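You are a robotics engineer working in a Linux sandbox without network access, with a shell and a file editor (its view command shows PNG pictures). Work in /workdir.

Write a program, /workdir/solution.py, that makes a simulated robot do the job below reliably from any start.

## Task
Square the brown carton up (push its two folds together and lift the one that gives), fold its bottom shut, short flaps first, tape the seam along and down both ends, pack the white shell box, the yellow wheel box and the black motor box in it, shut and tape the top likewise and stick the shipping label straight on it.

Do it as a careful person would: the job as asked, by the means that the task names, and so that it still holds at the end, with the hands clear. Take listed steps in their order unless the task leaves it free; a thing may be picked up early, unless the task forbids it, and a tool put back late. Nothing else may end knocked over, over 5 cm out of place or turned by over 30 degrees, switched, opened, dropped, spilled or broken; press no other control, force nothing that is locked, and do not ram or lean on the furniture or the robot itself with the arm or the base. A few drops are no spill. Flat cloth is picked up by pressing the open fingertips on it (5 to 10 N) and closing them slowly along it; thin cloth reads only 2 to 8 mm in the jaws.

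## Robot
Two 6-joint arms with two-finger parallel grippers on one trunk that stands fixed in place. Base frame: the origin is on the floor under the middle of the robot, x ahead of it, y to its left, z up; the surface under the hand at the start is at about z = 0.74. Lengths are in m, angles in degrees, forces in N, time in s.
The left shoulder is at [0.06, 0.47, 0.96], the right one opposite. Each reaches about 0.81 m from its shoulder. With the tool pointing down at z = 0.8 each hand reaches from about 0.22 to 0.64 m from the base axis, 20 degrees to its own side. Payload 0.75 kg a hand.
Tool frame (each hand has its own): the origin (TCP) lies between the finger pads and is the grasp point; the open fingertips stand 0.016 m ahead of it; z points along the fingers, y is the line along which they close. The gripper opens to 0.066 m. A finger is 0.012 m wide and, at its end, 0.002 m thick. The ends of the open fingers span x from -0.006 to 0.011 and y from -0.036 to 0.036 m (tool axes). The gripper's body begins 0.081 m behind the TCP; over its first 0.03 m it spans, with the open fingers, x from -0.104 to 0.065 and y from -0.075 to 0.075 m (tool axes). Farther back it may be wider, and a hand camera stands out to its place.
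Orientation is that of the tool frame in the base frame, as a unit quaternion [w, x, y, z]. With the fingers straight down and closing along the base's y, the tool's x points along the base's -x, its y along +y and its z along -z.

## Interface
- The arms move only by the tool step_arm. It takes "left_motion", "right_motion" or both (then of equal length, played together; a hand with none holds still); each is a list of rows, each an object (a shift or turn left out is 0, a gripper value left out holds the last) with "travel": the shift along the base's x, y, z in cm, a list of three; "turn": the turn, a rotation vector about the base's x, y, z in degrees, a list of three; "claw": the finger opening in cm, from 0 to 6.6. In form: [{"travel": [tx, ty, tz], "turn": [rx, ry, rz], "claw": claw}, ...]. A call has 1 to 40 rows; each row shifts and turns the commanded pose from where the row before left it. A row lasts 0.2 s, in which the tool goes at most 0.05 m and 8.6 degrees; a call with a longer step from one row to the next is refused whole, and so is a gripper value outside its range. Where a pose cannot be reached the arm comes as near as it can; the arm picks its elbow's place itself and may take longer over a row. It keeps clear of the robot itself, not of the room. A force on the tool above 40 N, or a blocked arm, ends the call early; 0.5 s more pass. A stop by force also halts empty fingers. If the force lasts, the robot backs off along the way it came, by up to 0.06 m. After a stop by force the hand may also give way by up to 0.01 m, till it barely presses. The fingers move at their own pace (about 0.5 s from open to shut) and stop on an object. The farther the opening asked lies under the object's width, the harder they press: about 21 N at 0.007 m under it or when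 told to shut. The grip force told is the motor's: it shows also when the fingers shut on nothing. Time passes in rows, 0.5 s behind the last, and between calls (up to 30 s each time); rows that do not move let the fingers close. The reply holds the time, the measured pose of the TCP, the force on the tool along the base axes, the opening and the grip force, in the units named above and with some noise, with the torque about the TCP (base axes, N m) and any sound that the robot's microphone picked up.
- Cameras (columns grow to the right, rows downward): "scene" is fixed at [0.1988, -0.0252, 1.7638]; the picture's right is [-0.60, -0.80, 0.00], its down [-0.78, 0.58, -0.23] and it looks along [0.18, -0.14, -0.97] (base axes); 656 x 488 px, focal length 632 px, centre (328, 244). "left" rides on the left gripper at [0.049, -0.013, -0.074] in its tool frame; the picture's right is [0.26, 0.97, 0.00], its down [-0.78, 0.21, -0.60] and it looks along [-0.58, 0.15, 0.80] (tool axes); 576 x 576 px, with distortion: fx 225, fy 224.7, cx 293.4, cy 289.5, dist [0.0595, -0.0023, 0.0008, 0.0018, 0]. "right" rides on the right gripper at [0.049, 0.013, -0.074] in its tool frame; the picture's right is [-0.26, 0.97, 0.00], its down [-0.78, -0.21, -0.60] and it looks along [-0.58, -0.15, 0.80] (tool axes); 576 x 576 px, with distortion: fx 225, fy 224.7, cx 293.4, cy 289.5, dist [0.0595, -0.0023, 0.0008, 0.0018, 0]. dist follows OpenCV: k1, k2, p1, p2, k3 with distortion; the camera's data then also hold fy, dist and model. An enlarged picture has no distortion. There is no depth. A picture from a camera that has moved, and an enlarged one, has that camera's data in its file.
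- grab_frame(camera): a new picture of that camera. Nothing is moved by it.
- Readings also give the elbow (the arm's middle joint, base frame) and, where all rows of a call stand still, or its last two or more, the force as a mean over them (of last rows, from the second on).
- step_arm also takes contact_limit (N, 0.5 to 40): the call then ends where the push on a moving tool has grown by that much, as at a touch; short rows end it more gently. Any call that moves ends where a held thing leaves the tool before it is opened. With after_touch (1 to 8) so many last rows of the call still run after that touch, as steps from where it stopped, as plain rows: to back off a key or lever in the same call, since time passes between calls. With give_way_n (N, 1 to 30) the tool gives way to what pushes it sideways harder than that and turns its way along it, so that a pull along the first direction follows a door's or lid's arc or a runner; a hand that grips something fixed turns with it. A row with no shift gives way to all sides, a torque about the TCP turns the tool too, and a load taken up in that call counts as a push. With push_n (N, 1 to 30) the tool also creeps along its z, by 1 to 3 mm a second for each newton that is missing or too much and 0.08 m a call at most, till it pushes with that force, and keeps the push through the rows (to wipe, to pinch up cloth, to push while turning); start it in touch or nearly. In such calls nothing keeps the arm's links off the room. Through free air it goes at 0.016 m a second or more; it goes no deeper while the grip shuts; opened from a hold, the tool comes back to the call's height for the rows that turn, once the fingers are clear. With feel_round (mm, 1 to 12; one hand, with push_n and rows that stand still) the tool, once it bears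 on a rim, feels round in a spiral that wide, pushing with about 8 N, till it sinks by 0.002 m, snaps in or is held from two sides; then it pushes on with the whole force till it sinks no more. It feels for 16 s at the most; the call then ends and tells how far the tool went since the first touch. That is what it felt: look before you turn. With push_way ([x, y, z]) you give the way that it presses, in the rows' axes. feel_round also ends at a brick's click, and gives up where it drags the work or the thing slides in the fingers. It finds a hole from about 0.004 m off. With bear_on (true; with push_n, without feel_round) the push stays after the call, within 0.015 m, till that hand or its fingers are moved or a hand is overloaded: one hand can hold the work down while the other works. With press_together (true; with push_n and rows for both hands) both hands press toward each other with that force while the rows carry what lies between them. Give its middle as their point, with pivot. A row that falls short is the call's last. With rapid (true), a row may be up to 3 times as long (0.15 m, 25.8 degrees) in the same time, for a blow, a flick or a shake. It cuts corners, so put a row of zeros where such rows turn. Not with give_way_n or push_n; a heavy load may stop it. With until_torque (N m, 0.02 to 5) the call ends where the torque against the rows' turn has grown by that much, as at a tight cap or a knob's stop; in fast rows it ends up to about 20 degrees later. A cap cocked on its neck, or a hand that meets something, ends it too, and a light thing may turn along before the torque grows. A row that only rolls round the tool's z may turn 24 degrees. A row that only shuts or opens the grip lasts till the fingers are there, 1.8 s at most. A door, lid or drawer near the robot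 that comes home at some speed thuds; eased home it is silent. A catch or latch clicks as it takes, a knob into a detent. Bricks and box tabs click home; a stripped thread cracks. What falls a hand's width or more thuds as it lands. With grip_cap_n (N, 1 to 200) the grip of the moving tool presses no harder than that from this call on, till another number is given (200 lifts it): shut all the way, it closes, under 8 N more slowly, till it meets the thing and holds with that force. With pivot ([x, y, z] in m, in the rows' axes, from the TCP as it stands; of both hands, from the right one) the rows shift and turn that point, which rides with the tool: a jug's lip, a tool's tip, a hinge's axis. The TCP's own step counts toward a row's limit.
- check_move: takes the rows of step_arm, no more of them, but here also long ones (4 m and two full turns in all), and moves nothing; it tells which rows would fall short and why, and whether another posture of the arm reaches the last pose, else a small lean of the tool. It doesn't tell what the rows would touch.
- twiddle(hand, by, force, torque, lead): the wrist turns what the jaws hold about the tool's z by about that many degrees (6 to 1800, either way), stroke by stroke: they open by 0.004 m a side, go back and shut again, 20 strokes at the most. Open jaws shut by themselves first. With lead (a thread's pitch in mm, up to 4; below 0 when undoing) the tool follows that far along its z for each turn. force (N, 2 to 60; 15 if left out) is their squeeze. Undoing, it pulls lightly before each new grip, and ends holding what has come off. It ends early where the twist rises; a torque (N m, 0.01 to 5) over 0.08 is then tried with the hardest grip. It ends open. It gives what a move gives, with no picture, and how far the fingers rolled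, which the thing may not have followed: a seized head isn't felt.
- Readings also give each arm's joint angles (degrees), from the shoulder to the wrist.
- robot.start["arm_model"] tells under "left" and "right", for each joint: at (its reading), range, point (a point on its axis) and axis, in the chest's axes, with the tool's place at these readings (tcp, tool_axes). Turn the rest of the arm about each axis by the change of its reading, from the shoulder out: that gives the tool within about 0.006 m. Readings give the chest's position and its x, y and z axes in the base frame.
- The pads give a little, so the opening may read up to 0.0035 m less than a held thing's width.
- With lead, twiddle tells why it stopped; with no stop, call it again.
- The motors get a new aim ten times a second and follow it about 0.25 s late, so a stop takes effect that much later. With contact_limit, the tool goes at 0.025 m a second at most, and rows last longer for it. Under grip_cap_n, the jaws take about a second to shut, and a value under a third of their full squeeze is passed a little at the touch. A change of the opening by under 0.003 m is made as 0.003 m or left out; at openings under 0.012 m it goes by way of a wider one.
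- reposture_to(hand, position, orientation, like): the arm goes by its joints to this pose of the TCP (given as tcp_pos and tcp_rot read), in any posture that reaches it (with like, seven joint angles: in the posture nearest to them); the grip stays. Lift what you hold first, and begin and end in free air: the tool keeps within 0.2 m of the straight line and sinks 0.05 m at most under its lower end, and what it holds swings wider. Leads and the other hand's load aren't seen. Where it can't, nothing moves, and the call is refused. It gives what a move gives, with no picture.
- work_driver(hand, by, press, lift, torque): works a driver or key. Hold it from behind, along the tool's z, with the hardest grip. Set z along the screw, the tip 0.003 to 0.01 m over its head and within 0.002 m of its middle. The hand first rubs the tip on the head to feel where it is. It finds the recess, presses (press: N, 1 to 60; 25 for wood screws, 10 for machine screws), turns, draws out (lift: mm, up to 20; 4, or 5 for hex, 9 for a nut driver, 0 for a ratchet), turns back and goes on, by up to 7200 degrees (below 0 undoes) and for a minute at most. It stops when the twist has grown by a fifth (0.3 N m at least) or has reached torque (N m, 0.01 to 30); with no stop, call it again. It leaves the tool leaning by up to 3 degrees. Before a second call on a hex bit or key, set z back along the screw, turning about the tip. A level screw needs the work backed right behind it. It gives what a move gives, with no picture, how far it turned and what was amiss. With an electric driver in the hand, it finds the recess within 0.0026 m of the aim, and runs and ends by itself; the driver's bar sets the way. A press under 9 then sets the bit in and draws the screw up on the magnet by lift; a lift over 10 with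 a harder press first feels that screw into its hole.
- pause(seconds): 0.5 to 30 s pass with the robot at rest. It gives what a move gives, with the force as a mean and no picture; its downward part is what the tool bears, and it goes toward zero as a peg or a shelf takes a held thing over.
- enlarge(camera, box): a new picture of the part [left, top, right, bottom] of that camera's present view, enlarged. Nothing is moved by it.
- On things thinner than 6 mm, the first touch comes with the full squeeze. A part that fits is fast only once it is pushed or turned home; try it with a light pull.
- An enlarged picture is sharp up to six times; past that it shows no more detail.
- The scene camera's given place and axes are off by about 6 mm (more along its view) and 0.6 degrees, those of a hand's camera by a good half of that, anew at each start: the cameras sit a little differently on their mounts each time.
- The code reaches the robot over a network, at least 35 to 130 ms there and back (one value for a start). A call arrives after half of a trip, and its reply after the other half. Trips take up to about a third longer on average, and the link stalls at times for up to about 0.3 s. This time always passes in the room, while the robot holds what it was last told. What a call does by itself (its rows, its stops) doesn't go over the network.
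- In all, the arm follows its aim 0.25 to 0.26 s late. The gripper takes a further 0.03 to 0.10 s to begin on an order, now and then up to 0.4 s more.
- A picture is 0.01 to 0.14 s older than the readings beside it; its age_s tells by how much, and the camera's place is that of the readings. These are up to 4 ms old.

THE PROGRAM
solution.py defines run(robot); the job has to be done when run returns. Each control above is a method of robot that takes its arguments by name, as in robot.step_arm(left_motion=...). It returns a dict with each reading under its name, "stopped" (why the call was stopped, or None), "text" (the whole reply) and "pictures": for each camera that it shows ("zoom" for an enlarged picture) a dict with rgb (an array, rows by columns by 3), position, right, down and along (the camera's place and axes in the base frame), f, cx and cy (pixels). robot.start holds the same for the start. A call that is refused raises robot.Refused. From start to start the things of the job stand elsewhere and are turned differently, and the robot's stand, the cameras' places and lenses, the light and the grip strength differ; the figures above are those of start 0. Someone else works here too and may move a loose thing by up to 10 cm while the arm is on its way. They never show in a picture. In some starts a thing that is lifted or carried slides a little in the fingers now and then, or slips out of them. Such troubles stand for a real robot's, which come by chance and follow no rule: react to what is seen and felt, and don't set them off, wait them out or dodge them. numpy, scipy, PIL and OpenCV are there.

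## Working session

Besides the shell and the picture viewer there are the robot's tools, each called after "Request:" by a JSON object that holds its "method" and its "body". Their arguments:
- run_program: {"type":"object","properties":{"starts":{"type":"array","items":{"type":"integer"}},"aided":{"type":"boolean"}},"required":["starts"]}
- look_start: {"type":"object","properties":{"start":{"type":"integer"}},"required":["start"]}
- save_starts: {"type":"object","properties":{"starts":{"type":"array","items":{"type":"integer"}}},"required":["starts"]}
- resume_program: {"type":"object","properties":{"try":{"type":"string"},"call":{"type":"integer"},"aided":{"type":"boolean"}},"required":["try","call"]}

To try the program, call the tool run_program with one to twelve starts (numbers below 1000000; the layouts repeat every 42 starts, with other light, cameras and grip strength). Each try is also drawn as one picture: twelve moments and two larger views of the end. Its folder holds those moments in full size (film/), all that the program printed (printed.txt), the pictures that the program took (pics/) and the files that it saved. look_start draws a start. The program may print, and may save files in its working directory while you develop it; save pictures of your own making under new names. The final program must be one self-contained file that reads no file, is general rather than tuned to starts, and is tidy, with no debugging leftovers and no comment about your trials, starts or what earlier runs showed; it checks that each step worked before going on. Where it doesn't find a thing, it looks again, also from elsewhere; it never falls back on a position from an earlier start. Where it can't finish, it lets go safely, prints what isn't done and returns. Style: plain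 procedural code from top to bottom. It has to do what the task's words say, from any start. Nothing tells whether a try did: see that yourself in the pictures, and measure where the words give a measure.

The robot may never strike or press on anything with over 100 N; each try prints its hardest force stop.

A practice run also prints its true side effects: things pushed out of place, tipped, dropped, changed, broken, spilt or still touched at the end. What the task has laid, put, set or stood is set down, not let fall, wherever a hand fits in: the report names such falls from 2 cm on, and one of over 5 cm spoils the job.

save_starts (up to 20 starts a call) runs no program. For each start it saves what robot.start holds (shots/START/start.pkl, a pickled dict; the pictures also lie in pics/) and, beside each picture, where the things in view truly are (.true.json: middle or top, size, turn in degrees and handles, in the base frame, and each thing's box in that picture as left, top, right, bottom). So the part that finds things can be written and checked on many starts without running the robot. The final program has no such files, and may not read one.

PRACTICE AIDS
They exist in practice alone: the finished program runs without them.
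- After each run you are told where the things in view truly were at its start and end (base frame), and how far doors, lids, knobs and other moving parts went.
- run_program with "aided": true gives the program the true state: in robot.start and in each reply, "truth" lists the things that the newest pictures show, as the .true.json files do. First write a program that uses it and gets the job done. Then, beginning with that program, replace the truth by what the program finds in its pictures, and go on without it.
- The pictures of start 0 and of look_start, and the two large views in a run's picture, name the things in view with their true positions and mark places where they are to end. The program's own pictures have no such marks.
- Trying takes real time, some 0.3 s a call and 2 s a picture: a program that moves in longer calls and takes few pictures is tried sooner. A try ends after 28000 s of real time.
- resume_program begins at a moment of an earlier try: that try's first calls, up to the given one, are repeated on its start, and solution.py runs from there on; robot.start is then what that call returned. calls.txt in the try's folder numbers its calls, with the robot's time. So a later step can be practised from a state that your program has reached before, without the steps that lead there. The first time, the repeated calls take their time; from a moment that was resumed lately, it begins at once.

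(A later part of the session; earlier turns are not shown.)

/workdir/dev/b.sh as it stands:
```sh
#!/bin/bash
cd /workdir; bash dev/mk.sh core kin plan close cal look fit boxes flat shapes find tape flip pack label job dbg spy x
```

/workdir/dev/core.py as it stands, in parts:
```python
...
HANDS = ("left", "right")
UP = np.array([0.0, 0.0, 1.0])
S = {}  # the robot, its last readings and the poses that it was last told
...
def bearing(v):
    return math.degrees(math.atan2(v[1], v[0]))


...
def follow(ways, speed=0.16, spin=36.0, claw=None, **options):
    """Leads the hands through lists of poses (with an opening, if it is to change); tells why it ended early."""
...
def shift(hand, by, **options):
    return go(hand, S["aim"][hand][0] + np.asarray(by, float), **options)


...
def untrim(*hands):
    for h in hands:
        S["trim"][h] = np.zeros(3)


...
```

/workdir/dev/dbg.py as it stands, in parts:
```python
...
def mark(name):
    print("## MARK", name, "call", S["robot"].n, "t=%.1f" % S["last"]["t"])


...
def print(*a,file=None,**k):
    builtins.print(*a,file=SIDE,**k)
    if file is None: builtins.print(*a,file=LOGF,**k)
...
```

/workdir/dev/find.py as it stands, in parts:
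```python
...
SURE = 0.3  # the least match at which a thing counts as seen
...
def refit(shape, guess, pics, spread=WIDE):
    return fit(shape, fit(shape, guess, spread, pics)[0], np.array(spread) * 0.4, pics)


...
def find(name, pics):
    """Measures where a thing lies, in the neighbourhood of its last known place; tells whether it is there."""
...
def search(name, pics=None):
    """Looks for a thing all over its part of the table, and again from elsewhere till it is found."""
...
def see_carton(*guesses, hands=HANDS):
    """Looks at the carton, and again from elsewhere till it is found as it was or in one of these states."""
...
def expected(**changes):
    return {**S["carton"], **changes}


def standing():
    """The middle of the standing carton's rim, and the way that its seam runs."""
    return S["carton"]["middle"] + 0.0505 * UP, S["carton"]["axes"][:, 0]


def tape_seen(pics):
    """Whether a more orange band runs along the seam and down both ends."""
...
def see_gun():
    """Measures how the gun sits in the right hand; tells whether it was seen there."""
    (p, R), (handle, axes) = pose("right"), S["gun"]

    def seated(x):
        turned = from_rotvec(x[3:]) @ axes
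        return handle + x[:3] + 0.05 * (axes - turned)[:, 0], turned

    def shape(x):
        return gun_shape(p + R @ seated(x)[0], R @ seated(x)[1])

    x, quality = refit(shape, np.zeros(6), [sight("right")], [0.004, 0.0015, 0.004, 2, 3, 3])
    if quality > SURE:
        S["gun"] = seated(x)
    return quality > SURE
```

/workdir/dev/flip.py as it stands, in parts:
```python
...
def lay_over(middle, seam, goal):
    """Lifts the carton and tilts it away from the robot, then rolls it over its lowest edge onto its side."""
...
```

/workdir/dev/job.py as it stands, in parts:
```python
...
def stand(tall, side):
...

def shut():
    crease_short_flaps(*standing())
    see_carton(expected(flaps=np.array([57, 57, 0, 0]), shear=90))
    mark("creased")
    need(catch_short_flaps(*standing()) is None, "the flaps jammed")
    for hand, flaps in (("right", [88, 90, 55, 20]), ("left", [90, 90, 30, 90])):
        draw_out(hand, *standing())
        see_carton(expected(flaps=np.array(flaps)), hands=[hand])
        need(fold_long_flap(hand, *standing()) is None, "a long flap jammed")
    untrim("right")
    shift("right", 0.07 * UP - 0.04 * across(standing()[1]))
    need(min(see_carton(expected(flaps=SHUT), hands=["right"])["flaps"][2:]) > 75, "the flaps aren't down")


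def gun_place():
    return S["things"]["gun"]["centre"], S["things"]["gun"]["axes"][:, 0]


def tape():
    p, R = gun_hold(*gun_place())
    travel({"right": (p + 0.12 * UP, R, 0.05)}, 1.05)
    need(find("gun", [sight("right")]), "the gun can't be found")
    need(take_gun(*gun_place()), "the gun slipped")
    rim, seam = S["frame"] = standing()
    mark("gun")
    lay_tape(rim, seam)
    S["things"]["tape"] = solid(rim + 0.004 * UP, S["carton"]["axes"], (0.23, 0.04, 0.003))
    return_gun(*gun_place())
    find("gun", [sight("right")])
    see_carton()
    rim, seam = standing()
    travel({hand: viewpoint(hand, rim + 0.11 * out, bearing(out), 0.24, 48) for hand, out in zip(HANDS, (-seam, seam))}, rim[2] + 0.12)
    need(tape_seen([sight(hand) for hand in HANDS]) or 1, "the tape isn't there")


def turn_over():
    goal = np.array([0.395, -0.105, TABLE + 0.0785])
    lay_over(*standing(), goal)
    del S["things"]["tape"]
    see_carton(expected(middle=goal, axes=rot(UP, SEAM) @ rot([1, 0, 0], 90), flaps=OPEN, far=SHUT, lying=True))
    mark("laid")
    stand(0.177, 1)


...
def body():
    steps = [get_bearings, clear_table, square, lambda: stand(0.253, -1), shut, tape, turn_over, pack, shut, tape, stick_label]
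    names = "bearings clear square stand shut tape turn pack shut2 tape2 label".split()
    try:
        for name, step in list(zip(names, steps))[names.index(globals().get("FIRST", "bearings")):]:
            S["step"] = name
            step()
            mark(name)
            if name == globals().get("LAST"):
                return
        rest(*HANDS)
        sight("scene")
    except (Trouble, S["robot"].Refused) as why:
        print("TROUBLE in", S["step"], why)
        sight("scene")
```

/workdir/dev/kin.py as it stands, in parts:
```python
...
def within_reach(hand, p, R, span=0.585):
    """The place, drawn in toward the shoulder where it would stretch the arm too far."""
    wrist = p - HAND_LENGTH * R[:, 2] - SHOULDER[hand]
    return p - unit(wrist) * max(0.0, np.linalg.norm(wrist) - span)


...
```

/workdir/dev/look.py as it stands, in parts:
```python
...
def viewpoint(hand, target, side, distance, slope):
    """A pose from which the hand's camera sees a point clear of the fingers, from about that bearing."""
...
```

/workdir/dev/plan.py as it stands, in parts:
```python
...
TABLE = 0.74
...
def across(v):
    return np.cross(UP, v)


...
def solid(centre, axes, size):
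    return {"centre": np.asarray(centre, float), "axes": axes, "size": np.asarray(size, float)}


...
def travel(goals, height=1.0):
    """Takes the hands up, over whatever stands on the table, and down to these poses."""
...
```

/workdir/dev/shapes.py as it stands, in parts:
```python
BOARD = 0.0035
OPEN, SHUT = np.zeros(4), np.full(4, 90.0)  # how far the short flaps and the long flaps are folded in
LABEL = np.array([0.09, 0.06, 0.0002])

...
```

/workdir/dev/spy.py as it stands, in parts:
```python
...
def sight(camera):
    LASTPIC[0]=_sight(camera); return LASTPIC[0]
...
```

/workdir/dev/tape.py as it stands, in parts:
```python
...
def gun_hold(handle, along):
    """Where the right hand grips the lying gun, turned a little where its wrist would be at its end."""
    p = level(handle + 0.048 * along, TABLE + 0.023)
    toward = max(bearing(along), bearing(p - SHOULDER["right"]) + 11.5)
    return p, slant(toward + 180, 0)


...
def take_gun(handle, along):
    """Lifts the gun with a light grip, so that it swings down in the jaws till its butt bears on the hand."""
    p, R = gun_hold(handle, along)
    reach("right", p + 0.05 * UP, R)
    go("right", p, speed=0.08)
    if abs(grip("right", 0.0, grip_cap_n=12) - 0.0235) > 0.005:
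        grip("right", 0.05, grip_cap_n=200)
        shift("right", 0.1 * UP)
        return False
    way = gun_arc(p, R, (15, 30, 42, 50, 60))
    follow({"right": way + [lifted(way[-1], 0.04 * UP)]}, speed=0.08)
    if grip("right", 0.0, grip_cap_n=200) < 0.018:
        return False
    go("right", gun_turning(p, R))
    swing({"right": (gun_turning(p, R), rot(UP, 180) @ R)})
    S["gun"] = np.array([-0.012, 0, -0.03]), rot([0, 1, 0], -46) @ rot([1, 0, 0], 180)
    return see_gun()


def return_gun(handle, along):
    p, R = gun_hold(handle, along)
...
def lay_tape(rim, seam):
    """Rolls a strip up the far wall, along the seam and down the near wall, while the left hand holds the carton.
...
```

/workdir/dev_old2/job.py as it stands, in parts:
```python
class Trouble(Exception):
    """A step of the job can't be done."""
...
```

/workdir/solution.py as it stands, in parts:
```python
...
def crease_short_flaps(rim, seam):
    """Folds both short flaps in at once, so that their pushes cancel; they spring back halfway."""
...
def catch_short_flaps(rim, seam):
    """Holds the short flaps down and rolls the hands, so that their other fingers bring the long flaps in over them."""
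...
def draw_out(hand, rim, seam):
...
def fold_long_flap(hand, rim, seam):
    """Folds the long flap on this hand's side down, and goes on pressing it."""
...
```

```bash
cd /workdir; cat dev/kin.py dev/cal.py dev/fit.py
```

```text
SHOULDER = {"left": np.array([0.06, 0.47, 0.96]), "right": np.array([0.06, -0.47, 0.96])}
UPPER_ARM, UPPER_BEND, FOREARM, HAND_LENGTH = 0.3059, 11.15, 0.3, 0.1997
FRICTION = np.array([0.18, 0.8, 0.45, 0.21, 0.28, 0.2])  # degrees by which each joint trails its command
YIELD = np.array([0.25, 0.22, 0.3, 1.3, 0.55, 5.5])  # degrees by which each joint gives per N m
RANGES = np.array([[-175, 175], [-104, 70], [2, 178], [-175, 175], [-105, 126], [-175, 175]], float)


def solve_arm(hand, p, R, flip=False):
    """The six joint angles for a tool pose, or None where the wrist is out of reach."""
    side = 1 if hand == "right" else -1
    d = np.asarray(p) - HAND_LENGTH * R[:, 2] - SHOULDER[hand]
    span = np.linalg.norm(d)
    if not 0.05 < span < UPPER_ARM + FOREARM - 1e-4:
        return None
    pan = math.degrees(math.atan2(d[1], d[0]))
    rise = math.degrees(math.asin(d[2] / span))
    upper = rise + math.degrees(math.acos((UPPER_ARM ** 2 + span ** 2 - FOREARM ** 2) / (2 * UPPER_ARM * span)))
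    fore = rise - math.degrees(math.acos((FOREARM ** 2 + span ** 2 - UPPER_ARM ** 2) / (2 * FOREARM * span)))
    lean = 90 - UPPER_BEND - upper
    M = (rot(UP, pan) @ rot([0, 1, 0], -fore)).T @ R
    bend = math.degrees(math.acos(np.clip(M[0, 2], -1, 1)))
    roll = math.degrees(math.atan2(M[1, 2], -M[2, 2]))
    if flip:
        bend, roll = -bend, roll - math.copysign(180, roll)
    N = (rot([1, 0, 0], roll) @ rot([0, 1, 0], bend)).T @ M
    twist = math.degrees(math.atan2(N[2, 1], N[1, 1]))
    return np.array([side * pan, lean, 90 - fore - lean, side * roll, bend, side * twist])


def within_reach(hand, p, R, span=0.585):
    """The place, drawn in toward the shoulder where it would stretch the arm too far."""
    wrist = p - HAND_LENGTH * R[:, 2] - SHOULDER[hand]
    return p - unit(wrist) * max(0.0, np.linalg.norm(wrist) - span)


def arm_pose(hand, q):
    side = 1 if hand == "right" else -1
    pan = side * q[0]
    upper, fore = math.radians(90 - UPPER_BEND - q[1]), math.radians(90 - q[1] - q[2])
    out = UPPER_ARM * math.cos(upper) + FOREARM * math.cos(fore)
    up = UPPER_ARM * math.sin(upper) + FOREARM * math.sin(fore)
    R = (rot(UP, pan) @ rot([0, 1, 0], -math.degrees(fore)) @ rot([1, 0, 0], side * q[3]) @ rot([0, 1, 0], q[4])
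         @ rot([1, 0, 0], side * q[5]) @ rot([0, 1, 0], 90))
    return SHOULDER[hand] + out * heading(pan) + up * UP + HAND_LENGTH * R[:, 2], R


def exerting(hand, p, R, *loads):
    """The pose to aim at, so that the soft arm stands at this one while it exerts forces at points (tool axes)."""
    q = solve_arm(hand, p, R, flipped(hand))
    if q is None:
        return p, R
    torques = np.zeros(6)
    for joint, step in enumerate(np.eye(6) * 0.01):
        moved, turned = arm_pose(hand, q + step)
        torques[joint] = sum(push @ (moved - p + (turned - R) @ point) for push, point in loads) / math.radians(0.01)
    return arm_pose(hand, q + YIELD * torques)


def finger_outlines(hand):
    """Corner points of both fingers, as they stand now, and of their rail."""
    p, R = pose(hand)
    outlines = []
    for side in (1, -1):
        corners = [[x * half, side * (opening(hand) / 2 + out), 0.018 - back] for x in (1, -1)
                   for back, half, outs in ((0, 0.009, (-0.002, 0.004)), (0.06, 0.029, (-0.002, 0.026)),
                                            (0.085, 0.029, (-0.002, 0.026))) for out in outs]
        outlines.append(p + np.array(corners) @ R.T)
    return outlines + [p + block((-0.02, 0.02), (-0.08, 0.08), (-0.07, -0.066)) @ R.T]


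def free_of(pic, outlines):
    """Mask of the pixels that none of these convex bodies hides."""
    mask = np.full(pic["rgb"].shape[:2], 255, np.uint8)
    for corners in outlines:
        shares = np.linspace(0, 1, 9)[:, None, None, None]
        points = (corners[:, None] * shares + corners[None] * (1 - shares)).reshape(-1, 3)
        offset = points - pic["position"]
        points = points[offset @ pic["along"] > 0.3 * np.linalg.norm(offset, axis=1)]
        if len(points) > 2:
            cv2.fillConvexPoly(mask, cv2.convexHull(np.round(project(pic, points)).astype(np.int32)), 0)
    return mask


def landmarks(pic, mask):
    """Unit rays to the picture's corner-like spots, and their descriptions."""
    height, width = mask.shape
    axes = np.array([pic["right"], pic["down"], pic["along"]])
    border = rays(pic, [[0, pic["cy"]], [width, pic["cy"]], [pic["cx"], 0], [pic["cx"], height]]) @ axes.T
    border = 1.08 * border[:, :2] / (np.linalg.norm(border, axis=1) + 1)[:, None]
    step = 1 / (3.2 * pic["f"])

    def directions(u, v):
        return np.stack([2 * u, 2 * v, 1 - u * u - v * v], -1) / (1 + u * u + v * v)[..., None] @ axes

    grid = np.meshgrid(np.arange(border[0, 0], border[1, 0], step), np.arange(border[2, 1], border[3, 1], step))
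    source = (project(pic, pic["position"] + directions(*grid)) - 0.5).astype(np.float32)
    grey = cv2.remap(cv2.cvtColor(pic["rgb"], cv2.COLOR_RGB2GRAY), source, None, cv2.INTER_CUBIC,
                     borderMode=cv2.BORDER_REPLICATE)
    allowed = cv2.erode(cv2.remap(mask, source, None, cv2.INTER_NEAREST), np.ones((11, 11), np.uint8))
    spots, descriptions = cv2.SIFT_create(1500, contrastThreshold=0.015, enable_precise_upscale=True) \
        .detectAndCompute(grey, allowed)
    if len(spots) < 2:
        return np.zeros((0, 3)), np.zeros((0, 128), np.float32)
    at = np.array([spot.pt for spot in spots]) * step + [border[0, 0], border[2, 1]]
    return directions(at[:, 0], at[:, 1]), np.sqrt(descriptions / descriptions.sum(1, keepdims=True))


def ray_gap(a, b, base):
    """The angle by which two rays, from places that lie base apart, miss each other."""
    across = np.sum(np.cross(base, a) ** 2 + np.cross(base, b) ** 2, axis=-1)
    return np.degrees(np.sum(np.cross(a, b) * base, axis=-1) / np.sqrt(across + 1e-12))


def pair_up(views):
    """Landmarks that two views share: the views' numbers and both rays."""
    pairs = []
    for i, one in enumerate(views):
        for j, two in enumerate(views[:i]):
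            base = two["pic"]["position"] - one["pic"]["position"]
            if np.linalg.norm(base) < 0.03 or min(len(one["rays"]), len(two["rays"])) < 2:
                continue
            distance = np.sqrt(np.maximum(2 - 2 * one["looks"] @ two["looks"].T, 0))
            best = distance.argmin(1)
            nearest = np.partition(distance, 1, axis=1)
            a, b = one["rays"], two["rays"][best]
            keep = (nearest[:, 0] < 0.8 * nearest[:, 1]) & (distance.argmin(0)[best] == np.arange(len(best)))
            keep &= (np.abs(ray_gap(a, b, base)) < 10) & ((a - b) @ unit(base) > -0.15)
            pairs += [(i, j, *both) for both in zip(a[keep], b[keep])]
    return [np.array(column) for column in zip(*pairs)]


def camera_error(view, errors):
    """The true place of a view's camera, and the turn from its told axes to the true ones."""
    position, mount = view["pic"]["position"], errors[view["camera"]]
    if view["camera"] == "scene":
        return position + mount[:3], from_rotvec(mount[3:6])
    (p, R), (q, Q) = arm_pose(view["camera"], view["joints"]), arm_pose(view["camera"], view["joints"] + mount[6:])
    return q + Q @ (R.T @ (position - p) + mount[:3]), Q @ from_rotvec(mount[3:6]) @ R.T


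def fit_errors(views):
    """How far the joints' zeros and the cameras' mounts are off, from landmarks seen in several views."""
    first, second, a, b = pair_up(views)
    mount, arm = [0.002] * 3 + [0.25] * 3, [2.0, 1.5, 1.5, 3.0, 3.0, 3.0]
    spread = np.array((mount + arm) * 2 + [0.006] * 3 + [0.5] * 3 + ([0.0005] * 3 + [0.08] * 3) * len(views))

    def errors(x):
        return dict(zip(HANDS + ("scene",), np.split((x * spread)[:30], [12, 24])))

    def cameras(x):
        found = [camera_error(view, errors(x)) for view in views]
        own = (x * spread)[30:].reshape(-1, 6)
        return np.array([c[0] for c in found]) + own[:, :3], from_rotvec(own[:, 3:]) @ np.array([c[1] for c in found])

    def gaps(x):
        places, turns = cameras(x)
        return ray_gap(np.einsum("nij,nj->ni", turns[first], a), np.einsum("nij,nj->ni", turns[second], b),
                       places[second] - places[first])

    x = np.zeros(len(spread))
    for tolerance in (4, 3, 2, 1.4, 1, 0.7, 0.5, 0.35, 0.25, 0.18, 0.15, 0.15, 0.15):
        free = 30 if tolerance > 0.3 else len(x)
        gap = gaps(x)
        slopes = np.column_stack([(gaps(x + 1e-3 * e) - gap) / 1e-3 for e in np.eye(len(x))[:free]])
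        weight = 1 / (1 + (gap / tolerance) ** 2) ** 2 / tolerance ** 2
        firmness = slopes.T @ (slopes * weight[:, None]) + np.eye(free)
        x[:free] -= np.linalg.solve(firmness, slopes.T @ (weight * gap) + x[:free])
    doubt = dict(zip(HANDS + ("scene",), np.split(np.sqrt(np.diag(np.linalg.inv(firmness)))[:30] * spread[:30], [12, 24])))

    return errors(x), doubt


LOOKOUTS = [(0.33, -0.20, 1.05, 30, 10, 0), (0.30, -0.16, 1.15, 5, 40, -35), (0.40, -0.15, 1.0, 30, 35, 40),
            (0.44, -0.30, 0.98, 70, 50, 10), (0.30, -0.36, 1.02, 20, 30, -60), (0.40, -0.2, 1.05, 100, 10, 60),
            (0.47, -0.2, 1.2, 40, 45, 0), (0.25, -0.25, 0.98, -10, 20, -30), (0.28, -0.5, 1.12, 0, 10, 0)]


def calibrate():
    """Looks at the table from many sides, and learns from that how far the arms' readings are off."""
    views = []
    for x, y, z, toward, tilt, roll in LOOKOUTS:
        goals = {"right": (np.array([x, y, z]), slant(toward, tilt, roll)),
                 "left": (np.array([x, -y, z]), slant(-toward, tilt, -roll))}
        follow({hand: swing_way(hand, S["aim"][hand], goal) for hand, goal in goals.items()}, speed=0.22, spin=42)
        for hand in HANDS:
            views.append(raw_view(hand))
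            views[-1]["mask"] = free_of(views[-1]["pic"], finger_outlines(hand))
    pics = len(views)
    views.append(raw_view("scene"))
    middle = project(views[-1]["pic"], [0.42, 0, TABLE])
    corner = np.clip(middle - [164, 122], 0, [328, 244])
    views.append(raw_view("scene", [*corner, *(corner + [328, 244])]))
    for view in views:
        view["rays"], view["looks"] = landmarks(view["pic"], view.setdefault("mask", free_of(view["pic"], [])))
    S["errors"], S["doubt"] = fit_errors(views)
    for hand in HANDS:
        S["aim"][hand], S["bent"][hand] = pose(hand), None
    return [{**corrected(view), "mask": view["mask"]} for view in views[:pics]]


TURNS = 12  # directions in which edges are told apart
CUBE_EDGES = np.array([(i, i | bit) for i in range(8) for bit in (1, 2, 4) if not i & bit])
PLAIN = 51  # of 255: what a place without an edge scores on the whole
DICE = np.random.default_rng(0)


def corners(thing):
    return thing["centre"] + block(*[(-half, half) for half in thing["size"] / 2]) @ thing["axes"].T


def wired(solids, behind=()):
    """A shape: the edges of these solids, and the bodies that may hide them."""
    bodies = np.array([corners(thing) for thing in solids])
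    return bodies[:, CUBE_EDGES].reshape(-1, 2, 3), np.array([*bodies, *behind])


def hidden(eye, points, bodies):
    sides = bodies[:, [1, 2, 4]] - bodies[:, :1]
    inverse, margin = np.linalg.inv(sides), 0.0004 / np.linalg.norm(sides, axis=2)
    start = np.einsum("ni,nij->nj", eye - bodies[:, 0], inverse)
    way = np.float32(inverse.transpose(2, 0, 1)) @ np.float32(points - eye).T + 1e-9
    one, two = [np.float32(face - start).T[..., None] / way for face in (margin, 1 - margin)]
    enter, leave = np.minimum(one, two).max(0), np.maximum(one, two).min(0)
    return ((enter < np.minimum(leave, 1)) & (leave > 0)).any(0)


def edge_maps(pic):
    """How much each pixel looks like a straight edge, for each direction: sharp, and blurred in two steps."""
    if "edges" not in pic:
        light = np.log(pic["rgb"].astype(np.float32) + 15) @ np.complex64([0.3 + 0.8j, 0.5 + 0.4j, 0.2 - 1.2j])
        waves = fft.fft2(np.pad(light, 12, "edge"))
        v, u = np.meshgrid(*[np.float32(2 * np.pi * fft.fftfreq(n)) for n in waves.shape], indexing="ij", sparse=True)
        steps = []
        for angle in np.arange(TURNS) * 180 / TURNS:
            along, aside = u * cos(angle) + v * sin(angle), v * cos(angle) - u * sin(angle)
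            kernel = aside * np.exp(-0.5 * np.minimum((3.2 * along) ** 2 + (0.85 * aside) ** 2, 30))
            steps.append(np.abs(fft.ifft2(waves * kernel))[12:-12, 12:-12])
        around = np.sqrt(cv2.GaussianBlur(sum(step ** 2 for step in steps) / TURNS, (0, 0), 2.5) + 0.004 ** 2)
        free = cv2.erode(pic["mask"], np.ones((5, 5), np.uint8)) > 0
        sharp = np.vstack([np.uint8(np.where(free, np.minimum(85 * step / around, 255), PLAIN)) for step in steps])
        pic["edges"] = [sharp] + [cv2.GaussianBlur(sharp, (0, 0), blur) for blur in (1.2, 2.5)]
    return pic["edges"]


def traced(shape, x, spread, pic):
    """Pixels along the shape's visible edges, how they move with its numbers, and where their direction's map begins."""
    edges, bodies = shape(x)
    lengths = np.linalg.norm(np.diff(project(pic, edges), axis=1)[:, 0], axis=1)
    counts = np.where(np.linalg.norm(edges[:, 1] - edges[:, 0], axis=1) > 0.00355, np.minimum(lengths / 5 + 1, 60), 0).astype(int)
    which = np.repeat(np.arange(len(edges)), counts)
    share = ((np.arange(len(which)) - (np.cumsum(counts) - counts)[which] + 0.5) / counts[which])[:, None]

    def points(edges, onward=0.0):
        return edges[which, 0] + (share + onward) * (edges[which, 1] - edges[which, 0])

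    pixels, (height, width) = project(pic, points(edges)), pic["mask"].shape
    seen = ((pixels > 2) & (pixels < [width - 2, height - 2])).all(1)
    seen[seen] = pic["mask"][tuple(pixels[seen, ::-1].astype(int).T)] > 0
    seen[seen] = ~hidden(pic["position"], points(edges)[seen], bodies)
    which, share, pixels = which[seen], share[seen], pixels[seen]
    slopes = np.zeros((len(spread), *pixels.shape))
    for k, step in enumerate(np.diag(spread)):
        slopes[k] = (project(pic, points(shape(x + 0.1 * step)[0])) - pixels) / 0.1
    du, dv = (project(pic, points(edges, 0.01)) - pixels).T
    return pixels - 0.5, slopes, np.round(np.arctan2(dv, du) / np.pi * TURNS) % TURNS * height


def agreement(trace, pic, blur, steps):
    """For each step in the shape's numbers: how much of an edge there is at the traced pixels in all."""
    pixels, slopes, first_row = trace
    if not len(pixels):
        return np.zeros(len(steps))
    u, v = [np.float32(pixels[:, k]) + np.float32(steps) @ np.float32(slopes[..., k]) for k in (0, 1)]
    v = np.float32(first_row) + np.clip(v, 0, len(pic["mask"]) - 1)
    found = cv2.remap(edge_maps(pic)[blur], u, v, cv2.INTER_LINEAR, borderValue=PLAIN)
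    return (found.sum(1, dtype=float) - PLAIN * len(pixels)) / 255


def fit(shape, guess, spread, pics):
    """The numbers, near the guess, with which a shape's edges match the pictures best; and how well they do, up to 1."""
    guess, spread = np.array(guess, float), np.array(spread, float)
    x = guess
    for scale, blur in ((1, 2), (0.4, 1), (0.15, 0)):
        traces = [traced(shape, x, spread, pic) for pic in pics]
        count = sum(len(trace[0]) for trace in traces) + 20

        def worth(steps):
            found = sum(agreement(trace, pic, blur, steps) for trace, pic in zip(traces, pics))
            return found / count - 0.002 * np.sum((steps + (x - guess) / spread) ** 2, axis=1)

        steps = DICE.normal(size=(1500 if scale == 1 else 200, len(x))) * scale
        steps[0] = 0
        for shrink in 0.6 ** np.arange(1, 9):
            best = steps[np.argsort(-worth(steps))[:20]]
            mixed = DICE.choice(best[:8], 200) + 0.6 * (DICE.choice(best, 200) - DICE.choice(best, 200))
            jumps = DICE.normal(size=mixed.shape) * scale * np.where(DICE.random(mixed.shape) < 0.7 / len(x), 1, 0.2 * shrink)
            steps = np.vstack([best, mixed + jumps])
        quality, x = worth(best[:1])[0], x + best[0] * spread
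    return x, quality


def match(shape, x, pics, blur=0):
    """How much of an edge the pictures show along a shape's visible edges, and at how many pixels it was looked for."""
    traces = [traced(shape, x, [], pic) for pic in pics]
    return sum(agreement(trace, pic, blur, np.zeros((1, 0)))[0] for trace, pic in zip(traces, pics)), sum(len(t[0]) for t in traces)


def plan_view(pics, centre, span):
    """The pictures laid over each other, as seen from far above; what lies at the centre's height is sharp."""
    size = np.round(np.array(span) / 0.001).astype(int)
    plan = {"position": centre + 100 * UP, "right": heading(0), "down": heading(-90), "along": -UP, "f": 100 / 0.002,
            "cx": size[0] / 2, "cy": size[1] / 2}
    points = on_level(plan, np.stack(np.meshgrid(*map(np.arange, size)), -1) + 0.5, centre[2])
    total, weights = 0, 0.001
    for pic in pics:
        pixels, offset = np.float32(project(pic, points) - 0.5), pic["position"] - points
        free = cv2.erode(cv2.remap(pic["mask"], pixels, None, cv2.INTER_NEAREST), np.ones((9, 9), np.uint8))
        weight = cv2.blur(free, (9, 9)) * np.sqrt(pic["f"]) * np.maximum(offset[..., 2], 0) ** 2 / np.linalg.norm(offset, axis=-1) ** 3
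        total, weights = total + weight[..., None] * cv2.remap(pic["rgb"], pixels, None, cv2.INTER_LINEAR), weights + weight
    return {**plan, "rgb": total / weights[..., None], "mask": np.uint8(weights > 500)}


def candidates(shape, centre, span, yaws, pics):
    """The likeliest places and bearings of a shape within this span of the centre."""
    points = shape([*centre, 0])[0].reshape(-1, 3)
    margin = np.linalg.norm((points - centre)[:, :2], axis=1).max()
    plan = plan_view(pics, level(centre, points[:, 2].max() - 0.002), np.add(span, margin))
    steps = np.array(list(itertools.product(*[np.arange(-half, half, 0.004) for half in span])))
    scores = []
    for yaw in yaws:
        pixels, slopes, rows = traced(lambda xy: shape([*xy, centre[2], yaw]), centre[:2], [1, 1], plan)
        lengthwise = rows == round(-yaw / 180 * TURNS) % TURNS * len(plan["mask"])
        means = [agreement((pixels[part], slopes[:, part], rows[part]), plan, 1, steps) / (part.sum() + 1) for part in (lengthwise, ~lengthwise)]
        scores.append(np.minimum(*means) + 0.25 * sum(means))
    scores = np.array(scores)
    best, found = scores.max(0), []
    for _ in range(5):
        k = best.argmax()
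        found.append([*(centre[:2] + steps[k]), centre[2], yaws[scores[:, k].argmax()]])
        best[np.linalg.norm(steps - steps[k], axis=1) < 0.015] = -1
    return found
```

```bash
cd /workdir; cat dev/dbg.py | head -190; cat runs/101_start29/log.txt | cut -c1-160 | tail -70
```

```text
np.set_printoptions(precision=3, suppress=True, linewidth=200)
CAM_IN_TOOL = {"left": (np.array([0.049, -0.013, -0.074]), np.array([[0.26, 0.97, 0], [-0.78, 0.21, -0.6], [-0.58, 0.15, 0.8]])),
               "right": (np.array([0.049, 0.013, -0.074]), np.array([[-0.26, 0.97, 0], [-0.78, -0.21, -0.6], [-0.58, -0.15, 0.8]]))}


def dbg_cam(camera):
    if camera == "scene":
        if "scene_cam" not in S:
            pics = S["robot"].start.get("pictures", {})
            S["scene_cam"] = pics["scene"] if "scene" in pics else picture("scene")
        return S["scene_cam"], (656, 488)
    p, R = pose(camera)
    c, A = CAM_IN_TOOL[camera]
    return dict(position=p + R @ c, right=R @ A[0], down=R @ A[1], along=R @ A[2], f=225., cx=293., cy=289., dist=[.0595, -.0023, 0, 0, 0]), (576, 576)


def zoom_at(camera, point, size):
    pic, (w, h) = dbg_cam(camera)
    c = project(pic, point)
    half = size / 2 * pic["f"] / np.dot(np.asarray(point) - pic["position"], pic["along"])
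    hx, hy = min(half * w / h, w / 2), min(half, h / 2)
    c = np.clip(c, [hx, hy], [w - hx, h - hy])
    box = [int(c[0] - hx), int(c[1] - hy), int(c[0] + hx), int(c[1] + hy)]
    return note(S["robot"].enlarge(camera=camera, box=box))["pictures"]["zoom"]


SHIFT=np.array([-0.005,0,0])
def T(name):
    for t in S.get("truth", []):
        if t["name"] == name:
            t=dict(t)
            for k in ("centre","handles","pivot"):
                if k in t: t[k]=np.array(t[k])+SHIFT
            S.setdefault("seen", {})[name] = t
            return t
    return S.get("seen", {}).get(name)


def show(tag="", hands=HANDS):
    out = "%-14s t=%.1f" % (tag, S["last"]["t"])
    for h in hands:
        p, R = pose(h)
        a, A = S["aim"][h]
        out += " | %s p=%s e=%s r=%s F=%s o=%.4f" % (h[0], p, np.round((p - a) * 1000).astype(int), np.round(rotvec(R @ A.T), 1), np.round(force(h), 1), opening(h))
    print(out, S["last"]["stopped"] or "")


def carton_state(tag=""):
    out = []
    for t in S.get("truth", []):
        n = t["name"]
        if n == "brown carton":
            out.insert(0, "c=%s yaw=%s tilt=%s" % (t["centre"], t["yaw"], t["tilt"]))
        elif n.startswith("brown carton") and "now" in t:
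            w = n.split()[2:]
            out.append("%s=%.1f" % ("".join(x[0] for x in w[:2]) if w[1] != "wall" else w[0][0] + "W", t["now"]))
    print("   ", tag, " ".join(out[:1] + sorted(out[1:])))


def sd(x): return math.sin(math.radians(x))
def cd(x): return math.cos(math.radians(x))
def P(name): return np.array(T("brown carton " + name)["centre"])
def A_(name):
    t = T("brown carton " + name)
    return t["now"] if t else None


import pickle, glob, copy, os, sys
LOG = []


class Counted:
    def __init__(self, robot):
        self._r = robot
        self.start = robot.start
        self.Refused = robot.Refused
        self.n = 0

    def snap(self):
        if "last" in S and "aim" in S:
            keep = {k: v for k, v in S.items() if k not in ("robot", "last", "truth", "scene_cam", "seen")}
            LOG.append((self.n, S["last"]["t"], np.r_[S["last"]["left_tcp_pos"], S["last"]["right_tcp_pos"]], pickle.dumps(keep)))

    def __getattr__(self, name):
        f = getattr(self._r, name)
        def call(**kw):
            self.snap()
            r = f(**kw)
            self.n += 1
            text = r.get("text", "") if isinstance(r, dict) else str(r)
            open("texts.txt", "a").write("--- %d %s\n%s\n" % (self.n, name, text))
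            if name not in ("grab_frame", "enlarge", "check_move"):
                odd = [l for l in text.splitlines() if not l.startswith(("t:", "left_", "right_", "chest", "truth", "stops so", "left joints", "right joints","heard: rip"))]
                if odd:
                    print("  !! call", self.n, " / ".join(odd)[:220])
            return r
        return call


def mark(name):
    print("## MARK", name, "call", S["robot"].n, "t=%.1f" % S["last"]["t"])


def run(robot):
    r = Counted(robot)
    begin(r)
    t = robot.start["t"]
    if t > 0.5:
        here = np.r_[robot.start["left_tcp_pos"], robot.start["right_tcp_pos"]]
        best = None
        for f in glob.glob("/workdir/runs/*/aims.pkl"):
            for n, tt, pp, keep in pickle.load(open(f, "rb")):
                d = abs(tt - t) + 100 * np.linalg.norm(pp - here)
                if best is None or d < best[0] - 1e-9 or (d < best[0] + 1e-9 and f == best[3]):
                    best = (d, n, keep, f)
        if best and best[0] < 1.0:
            old = pickle.loads(best[2])
            if "told" not in old:
                old["told"] = old.pop("aim")
            S.update(old)
            for t in S.get("things",{}).values():
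                if "axes" not in t: t["axes"]=rot(UP,t["yaw"])
            if "errors" not in old:
                S["errors"]=pickle.load(open("/workdir/dev/out/cal31.pkl","rb"))[1]
                for h in HANDS:
                    q=solve_arm(h,*S["aim"][h],flipped(h)); S["aim"][h]=arm_pose(h,q+S["errors"][h][6:])
                    if S["bent"][h] is not None: S["bent"][h]=S["bent"][h]+S["errors"][h][6:]
            r.n = globals().get("RESUME", best[1])
            print("restored", best[3][14:17], "call", best[1])
        else:
            print("no saved aim")
    try:
        body()
    except Exception:
        import traceback; print(traceback.format_exc())
    finally:
        r.snap()
        pickle.dump(LOG, open("aims.pkl", "wb")); pickle.dump(VIEWS, open("views.pkl", "wb"))
        print("## END call", r.n)
        open("log.txt","w").write(LOGF.getvalue()); open("side.txt","w").write(SIDE.getvalue())
        builtins.print("\n".join(LOGF.getvalue().splitlines()[-globals().get("TAIL",3):]))


def tube():
    """Standing carton from the truth: middle of the footprint, long-wall direction a, b, wall angle."""
    c = T("brown carton")
    a = rot(UP, c["yaw"])[:, 0]
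    b = np.cross(UP, a)
    th = 90.0
    for t in S["truth"]:
        if t["name"].endswith(" wall") and "now" in t:
            th = 180 - t["now"] if "back" in t["name"] else t["now"]
    m = np.array(c["centre"]) + 0.0018 * b + 0.075 * (a * cd(th) + b * sd(th))
    m[2] = 0.0
    return m, a, b, th


def st(t,hands=HANDS):
    print("%-9s"%t," ".join("%s e=%s F=%s"%(h[0],(miss(h)*1000).round().astype(int),force(h).round().astype(int)) for h in hands),end="")
    c=T("brown carton")
    if c is None: print(); return
    out=["c=%.3f,%.3f,%.3f y=%.0f t=%.0f"%(*c["centre"],c["yaw"],c["tilt"])]
    for n in FLAPS_SHOWN:
        f=T("brown carton "+n)
        if f and "now" in f and any(t["name"]==f["name"] for t in S["truth"]): out.append("%s=%.0f"%("".join(w[0] for w in n.split()[:2]),f["now"]))
    print(" |"," ".join(out))
FLAPS_SHOWN=["left wall","left bottom flap","right bottom flap","front bottom flap","back bottom flap"]

def see(name):
    for cam in ("scene","right","left",None):
        if any(t["name"]==name for t in S.get("truth",[])): return True
        if cam: raw_view(cam)
    return False

VIEWS=[]
_raw_view=raw_view
def log_look(kind,pics,guess,true,**more):
    pics=[{**p,"rgb":cv2.imencode(".png",p["rgb"])[1],"mask":cv2.imencode(".png",p["mask"])[1]} for p in pics]
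    VIEWS.append(copy.deepcopy(dict(kind=kind,call=S["robot"].n,step=S.get("step"),pics=pics,guess=guess,true=true,truth=S.get("truth"),things=S.get("things"),carton=S.get("carton"),
        poses={h:(*pose(h),opening(h)) for h in HANDS},**more)))
import builtins,io
SIDE=io.StringIO()
def print(*a,file=None,**k):
    builtins.print(*a,file=SIDE,**k)
    if file is None: builtins.print(*a,file=LOGF,**k)
LOGF=io.StringIO()
   feeder [576 144 815] 3 q0.47 err [0 -5 0] 0.2 
   gun [395 -581 770] 7 q0.46 err [-3 -3 1] -0.4 
   white [557 19 774] -0 q0.45 err [0 -5 0] -0.3 
   yellow [454 144 754] 3 q0.44 err [1 -5 -1] 0.2 
   black [334 96 758] -61 q0.34 err [0 -3 0] -0.4 
   lie [479 -236 745] -87.7 th1 [0 -1 -1 0] q[28 45] err [-1 -4 -2] -0.2 -1 [- - -1 0]
## MARK bearings call 37 t=51.1
   white [558 19 773] -0 q0.53 err [1 -5 -1] -0.2 moved [1 -1 -1]
   white [-83 -2 866] -91 q0.56 err [-1 -3 -1] -0.5 moved [0 -2 -1]
   yellow [454 144 755] 3 q0.48 err [1 -5 0] 0.0 moved [0 0 1]
   yellow [6 43 849] -90 q0.48 err [0 -2 1] 0.1 moved [0 -2 1]
   black [335 95 754] -61 q0.44 err [1 -4 -4] 0.4 moved [1 -1 -4]
   black [5 -66 847] -90 q0.41 err [-1 -4 -4] -0.2 moved [-1 -1 -4]
## MARK clear call 78 t=145.8
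   lie [479 -236 743] -87.6 th2 [0 -1 -1 0] q[40] err [-2 -4 -3] -0.3 -0 [0 -1 -1 0]
   goal [ 0.375 -0.165  0.74 ] -91 1.0
   lie [374 -167 745] -89.9 th2 [0 -1 -1 0] q[37] err [-1 -4 -2] -0.0 -0 [- -1 -1 0]
## MARK placed call 96 t=179.2
   lie [373 -91 819] -89.2 th90 [0 1 1 -1] q[39 34 11 12] err [-1 -3 0] -0.4 -0 [0 1 1 -1]
## MARK square call 111 t=223.5
   std [380 -155 867] -45.3 th79 [-1 0 2 -5] q[33 33] err [0 -2 1] -0.5 0 [-1 0 2 2]
## MARK stand call 126 t=259.1
   std [377 -153 867] -45.5 th91 [56 55 2 -8] q[36] err [0 -2 0] -0.2 0 [-1 1 1 -1]
## MARK creased call 138 t=280.0
  !! call 153 stopped in row 9 (left hand): the held thing left the tool; the commanded pose is now the measured one
   NOT FOUND [377 -153 867] -45.5 th91 [56 55 2 -8] q[12 10] err [36 16 0] 8.9 1 [-27 -28 -22 -31]
   std [339 -172 867] -55.2 th90 [82 83 24 22] q[34 11] err [-1 -3 0] -0.6 0 [-1 0 1 -1]
   std [355 -165 865] -51.4 th90 [90 89 24 91] q[33 33] err [-1 -4 -1] -0.2 0 [0 -1 0 0]
   std [355 -165 865] -51.5 th90 [92 90 89 87] q[39] err [0 -1 -1] -0.3 0 [2 0 1 -3]
## MARK shut call 200 t=375.0
   gun [395 -579 768] 7 q0.61 err [-3 -1 -1] -0.2 moved [0 1 -2]
## MARK gun call 213 t=408.0
  !! call 220 heard: rip
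  !! call 221 heard: rip
  !! call 227 heard: rip
  !! call 231 heard: rip
  !! call 234 heard: rip
  !! call 236 heard: rip
  !! call 238 heard: rip
  !! call 240 heard: rip, rip
## MARK down call 258 t=455.2
  !! call 261 heard: snap
   gun [401 -581 768] 8 q0.59 err [-2 -1 -1] -0.7 moved [5 -2 0]
   NOT FOUND [355 -165 865] -51.5 th90 [92 90 89 87] q[27 30] err [-3 -2 -1] -0.4 -0 [2 0 -1 -3]
   NOT FOUND [355 -165 865] -51.5 th90 [92 90 89 87] q[28 28] err [-3 -2 -1] -0.4 -0 [2 0 -1 -3]
   std [356 -167 866] -51.5 th90 [92 90 91 88] q[30 30] err [-2 -4 0] -0.4 -0 [2 0 1 -2]
   tape [57 62 68 66 63 0 80] False
## MARK tape call 294 t=552.0
   NOT FOUND [356 -167 866] -51.5 th90 [92 90 91 88] q[12 16] err [-67 -89 0] -7.6 -0 [2 0 1 -2]
   NOT FOUND [356 -167 866] -51.5 th90 [92 90 91 88] q[8 18] err [-67 -89 0] -7.6 -0 [2 0 1 -2]
   NOT FOUND [356 -167 866] -51.5 th90 [92 90 91 88] q[7 17] err [-67 -89 0] -7.6 -0 [2 0 1 -2]
  !! call 320 left hand out of reach, approached as far as the arm can: row 17 (row 17: the arm would meet the other arm; short by 0.004 m and 2.0 degrees)
   NOT FOUND [356 -167 866] -51.5 th90 [92 90 91 88] q[8 21] err [-67 -89 0] -7.6 -0 [2 0 1 -2]
TROUBLE in turn the carton can't be found
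## END call 323
```

```bash
cd /workdir; python3 - <<'E'
import re
s=open('dev/job.py').read()
a=s.index("def shut():"); b=s.index("def turn_over():")
new='''def shut():
    """Folds the short flaps in and the long ones over them; tells whether the left hand now holds them all down."""
    loose = min(S["carton"]["flaps"][:2]) < 70
    if loose:
        crease_short_flaps(*standing())
        see_carton(expected(flaps=CREASED, shear=90))
        mark("creased")
        if catch_short_flaps(*standing()):
            return False
    for hand, flaps in (("right", [88, 90, 55, 20]), ("left", [90, 90, 30, 90])):
        if loose:
            draw_out(hand, *standing())
            see_carton(expected(flaps=np.array(flaps)), expected(flaps=CAUGHT), hands=[hand])
        if min(S["carton"]["flaps"][:2]) < 70 or fold_long_flap(hand, *standing()):
            return False
    untrim("right")
    shift("right", 0.07 * UP - 0.04 * across(standing()[1]))
    return min(see_carton(expected(flaps=SHUT), hands=["right"])["flaps"][2:]) > 75


def gun_place():
    return S["things"]["gun"]["centre"], S["things"]["gun"]["axes"][:, 0]


def fetch_gun():
    for _ in range(3):
        handle, along = gun_place()
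        p, R = gun_hold(handle, along)
        travel({"right": (p + 0.12 * UP, R, 0.05)}, 1.05)
        if not find("gun", [sight("right")]):
            break
        if np.linalg.norm(gun_place()[0] - handle) < 0.03 and take_gun(*gun_place()):
            return True
    search("gun")
    return False


def tape():
    """Tapes the shut flaps and puts the gun back; tells whether the strip lies as it should."""
    if not fetch_gun():
        return False
    rim, seam = S["frame"] = standing()
    mark("gun")
    whole = lay_tape(rim, seam)
    print("   whole", whole)
    S["things"]["tape"] = solid(rim + 0.004 * UP, S["carton"]["axes"], (0.23, 0.04, 0.003))
    return_gun(*gun_place())
    find("gun", [sight("right")])
    if min(see_carton()["flaps"][2:]) < 80:
        return False
    rim, seam = standing()
    travel({hand: viewpoint(hand, rim + 0.11 * out, bearing(out), 0.24, 48) for hand, out in zip(HANDS, (-seam, seam))}, rim[2] + 0.12)
    return tape_seen([sight(hand) for hand in HANDS]) and whole


def seal():
    for _ in range(4):
        if shut():
            mark("shut")
            if tape():
                del S["things"]["tape"]
                return
        let_go()
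        see_carton(*[expected(flaps=flaps) for flaps in (SHUT, CAUGHT, CREASED)])
    raise Trouble("the carton doesn't stay shut")


def let_go():
    """Lifts both hands off the work."""
    untrim(*HANDS)
    follow({hand: [(within_reach(hand, p + 0.08 * UP, R), R)] for hand, (p, R) in S["aim"].items()}, speed=0.08)


'''
s=s[:a]+new+s[b:]
s=s.replace('''    goal = np.array([0.395, -0.105, TABLE + 0.0785])
    lay_over(*standing(), goal)
    del S["things"]["tape"]
''','''    goal = np.array([0.382, -0.118, TABLE + 0.0785])
    lay_over(*standing(), goal)
''')
s=s.replace('''lambda: stand(0.253, -1), shut, tape, turn_over, pack, shut, tape, stick_label]''','''lambda: stand(0.253, -1), seal, turn_over, pack, seal, stick_label]''')
s=s.replace('"bearings clear square stand shut tape turn pack shut2 tape2 label"','"bearings clear square stand seal turn pack seal2 label"')
open('dev/job.py','w').write(s)
s=open('dev/shapes.py').read()
s=s.replace('''OPEN, SHUT = np.zeros(4), np.full(4, 90.0)  # how far the short flaps and the long flaps are folded in
''','''# how far the two short flaps and the two long flaps are folded in
OPEN, CREASED, CAUGHT, SHUT = np.array([[0.0, 0, 0, 0], [57, 57, 0, 0], [85, 85, 35, 35], [90, 90, 90, 90]])
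''')
open('dev/shapes.py','w').write(s)
s=open('dev/tape.py').read()
s=s.replace('''    return see_gun()


def return_gun''','''    if see_gun():
        return True
    return_gun(handle, along)
    return False


def return_gun''')
open('dev/tape.py','w').write(s)
s=open('dev/find.py').read()
s=s.replace('''    x, quality = refit(shape, np.zeros(6), [sight("right")], [0.004, 0.0015, 0.004, 2, 3, 3])
    if quality > SURE:
        S["gun"] = seated(x)
    return quality > SURE
''','''    pic = sight("right")
    for wider in (1, 2, 3):
        x, quality = refit(shape, np.zeros(6), [pic], wider * np.array([0.004, 0.0015, 0.004, 2, 3, 3]))
        if quality > SURE:
            S["gun"] = seated(x)
            return True
    return False
''')
open('dev/find.py','w').write(s)
E
cat > dev/x.py <<'E'
RESUME=200; TAIL=40
def body():
    S["step"]="tape"
    try:
        print("tape ok:",tape()); mark("tape"); del S["things"]["tape"]
        S["step"]="turn"; turn_over(); mark("turn")
    except Trouble as why:
        print("TROUBLE",why); sight("scene")
E
bash dev/b.sh
```

```text
(no output)
```

Request:
{"method": "resume_program", "body": {"try": "101_start29", "call": 200, "aided": true}}

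```text
start 29: the program ran to its end; ended at 595 s after 161 calls; force stops 0; side effects: sold shell is still touched; sold wheels is still touched; sold motor is still touched; picture: runs/120_start29/film.png
truly, at the start (base frame, m): brown carton middle [0.477, -0.157, 0.742], turned -87.0 degrees; white shell box middle [0.557, 0.024, 0.774], turned 0.0 degrees; brown carton inside top [0.433, -0.159, 0.818], turned -87.0 degrees; yellow wheel box middle [0.453, 0.149, 0.755], turned 3.0 degrees; black motor box middle [0.334, 0.099, 0.758], turned -61.0 degrees; shipping label middle [0.576, 0.149, 0.815], turned -87.0 degrees; brown carton front bottom flap middle [0.389, -0.161, 0.742], turned to 0.0 degrees (shut 90.0, open 0.0); brown carton back bottom flap middle [0.395, -0.311, 0.751], turned to 0.0 degrees (shut 90.0, open 0.0); brown carton left bottom flap middle [0.391, -0.126, 0.748], turned to 0.0 degrees (shut 90.0, open 0.0); brown carton back wall middle [0.484, -0.307, 0.751], turned to 178.0 degrees (shut 90.0, open 0.0); brown carton left wall middle [0.476, -0.122, 0.748], turned to 2.0 degrees (shut 90.0, open 0.0); brown carton front top flap middle [0.566, -0.153, 0.742], turned to 0.0 degrees (shut 90.0, open 0.0); brown carton back top flap middle [0.573, -0.303, 0.751], turned to 0.0 degrees (shut 90.0, open 0.0); brown carton left top flap middle [0.561, -0.118, 0.748], turned to 0.0 degrees (shut 90.0, open 0.0); label feeder middle [0.614, 0.151, 0.777], turned -87.0 degrees; red tape gun middle [0.489, -0.549, 0.769], turned 7.0 degrees
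truly, at the end (base frame, m): brown carton middle [0.318, -0.201, 0.792], turned 137.0 degrees; white shell box middle [-0.083, 0.001, 0.867], turned -90.0 degrees; brown carton inside top [0.371, -0.145, 0.748], turned 137.0 degrees; yellow wheel box middle [0.006, 0.045, 0.848], turned -90.0 degrees; black motor box middle [0.006, -0.062, 0.851], turned -90.0 degrees; shipping label middle [0.576, 0.149, 0.815], turned -87.0 degrees; brown carton front top flap middle [0.318, -0.201, 0.881], turned to 1.2 degrees (shut 90.0, open 0.0); brown carton back top flap middle [0.428, -0.085, 0.881], turned to -10.0 degrees (shut 90.0, open 0.0); brown carton left top flap middle [0.452, -0.222, 0.878], turned to -0.0 degrees (shut 90.0, open 0.0); brown carton right top flap middle [0.29, -0.069, 0.878], turned to 0.0 degrees (shut 90.0, open 0.0); brown carton back wall middle [0.424, -0.09, 0.793], turned to 90.0 degrees (shut 90.0, open 0.0); brown carton left wall middle [0.452, -0.222, 0.793], turned to 90.0 degrees (shut 90.0, open 0.0); brown carton right wall middle [0.29, -0.068, 0.793], turned to 90.0 degrees (shut 90.0, open 0.0); brown carton left bottom flap middle [0.425, -0.196, 0.746], turned to 89.8 degrees (shut 90.0, open 0.0); brown carton right bottom flap middle [0.318, -0.095, 0.746], turned to 89.8 degrees (shut 90.0, open 0.0); brown carton front bottom flap middle [0.344, -0.173, 0.742], turned to 90.1 degrees (shut 90.0, open 0.0)
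truly, parts that move: brown carton front bottom flap turns from 90 (shut) to 0 (open) degrees: 0 at the start, 0 to 90.3 on the way, 90.1 at the end; brown carton back bottom flap turns from 90 (shut) to 0 (open) degrees: 0 at the start, -7 to 90.3 on the way, 89.8 at the end; brown carton left bottom flap turns from 90 (shut) to 0 (open) degrees: 0 at the start, 0 to 99.7 on the way, 89.8 at the end; brown carton back wall turns from 90 (shut) to 0 (open) degrees: 178 at the start, 89.5 to 178 on the way, 90 at the end; brown carton left wall turns from 90 (shut) to 0 (open) degrees: 2 at the start, 2 to 90.5 on the way, 90 at the end; brown carton front top flap turns from 90 (shut) to 0 (open) degrees: 0 at the start, -1.4 to 5.5 on the way, 1.2 at the end; brown carton back top flap turns from 90 (shut) to 0 (open) degrees: 0 at the start, -12.6 to 3.5 on the way, -10 at the end; brown carton left top flap turns from 90 (shut) to 0 (open) degrees: 0 at the start, 0 to 0 on the way, -0 at the end
restored 101 call 200
   gun [395 -579 768] 7 q0.61 err [-3 -1 -1] -0.2 moved [0 1 -2]
## MARK gun call 213 t=406.0
50 -72
## MARK down call 301 t=468.1
  !! call 305 heard: snap
   whole True
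   gun [400 -580 768] 7 q0.59 err [-3 -1 -1] -0.6 moved [4 -1 0]
   std [357 -167 867] -51.6 th90 [95 89 91 90] q[29 32] err [0 -2 1] -0.5 0 [5 -1 1 0]
   tape [52 55 58 60 55 88 82] True
tape ok: True
## MARK tape call 329 t=527.1
   lie [385 -118 816] -44.0 th90 [-1 -1 0 1] q[40] err [0 -2 -3] -0.3 -0 [-1 -1 -1 -1]
## MARK laid call 342 t=561.7
   std [370 -148 795] -43.9 th90 [0 0 -9 0] q[35] err [-1 -2 2] -0.4 0 [0 0 1 -1]
## MARK turn call 361 t=594.3
## END call 361
```

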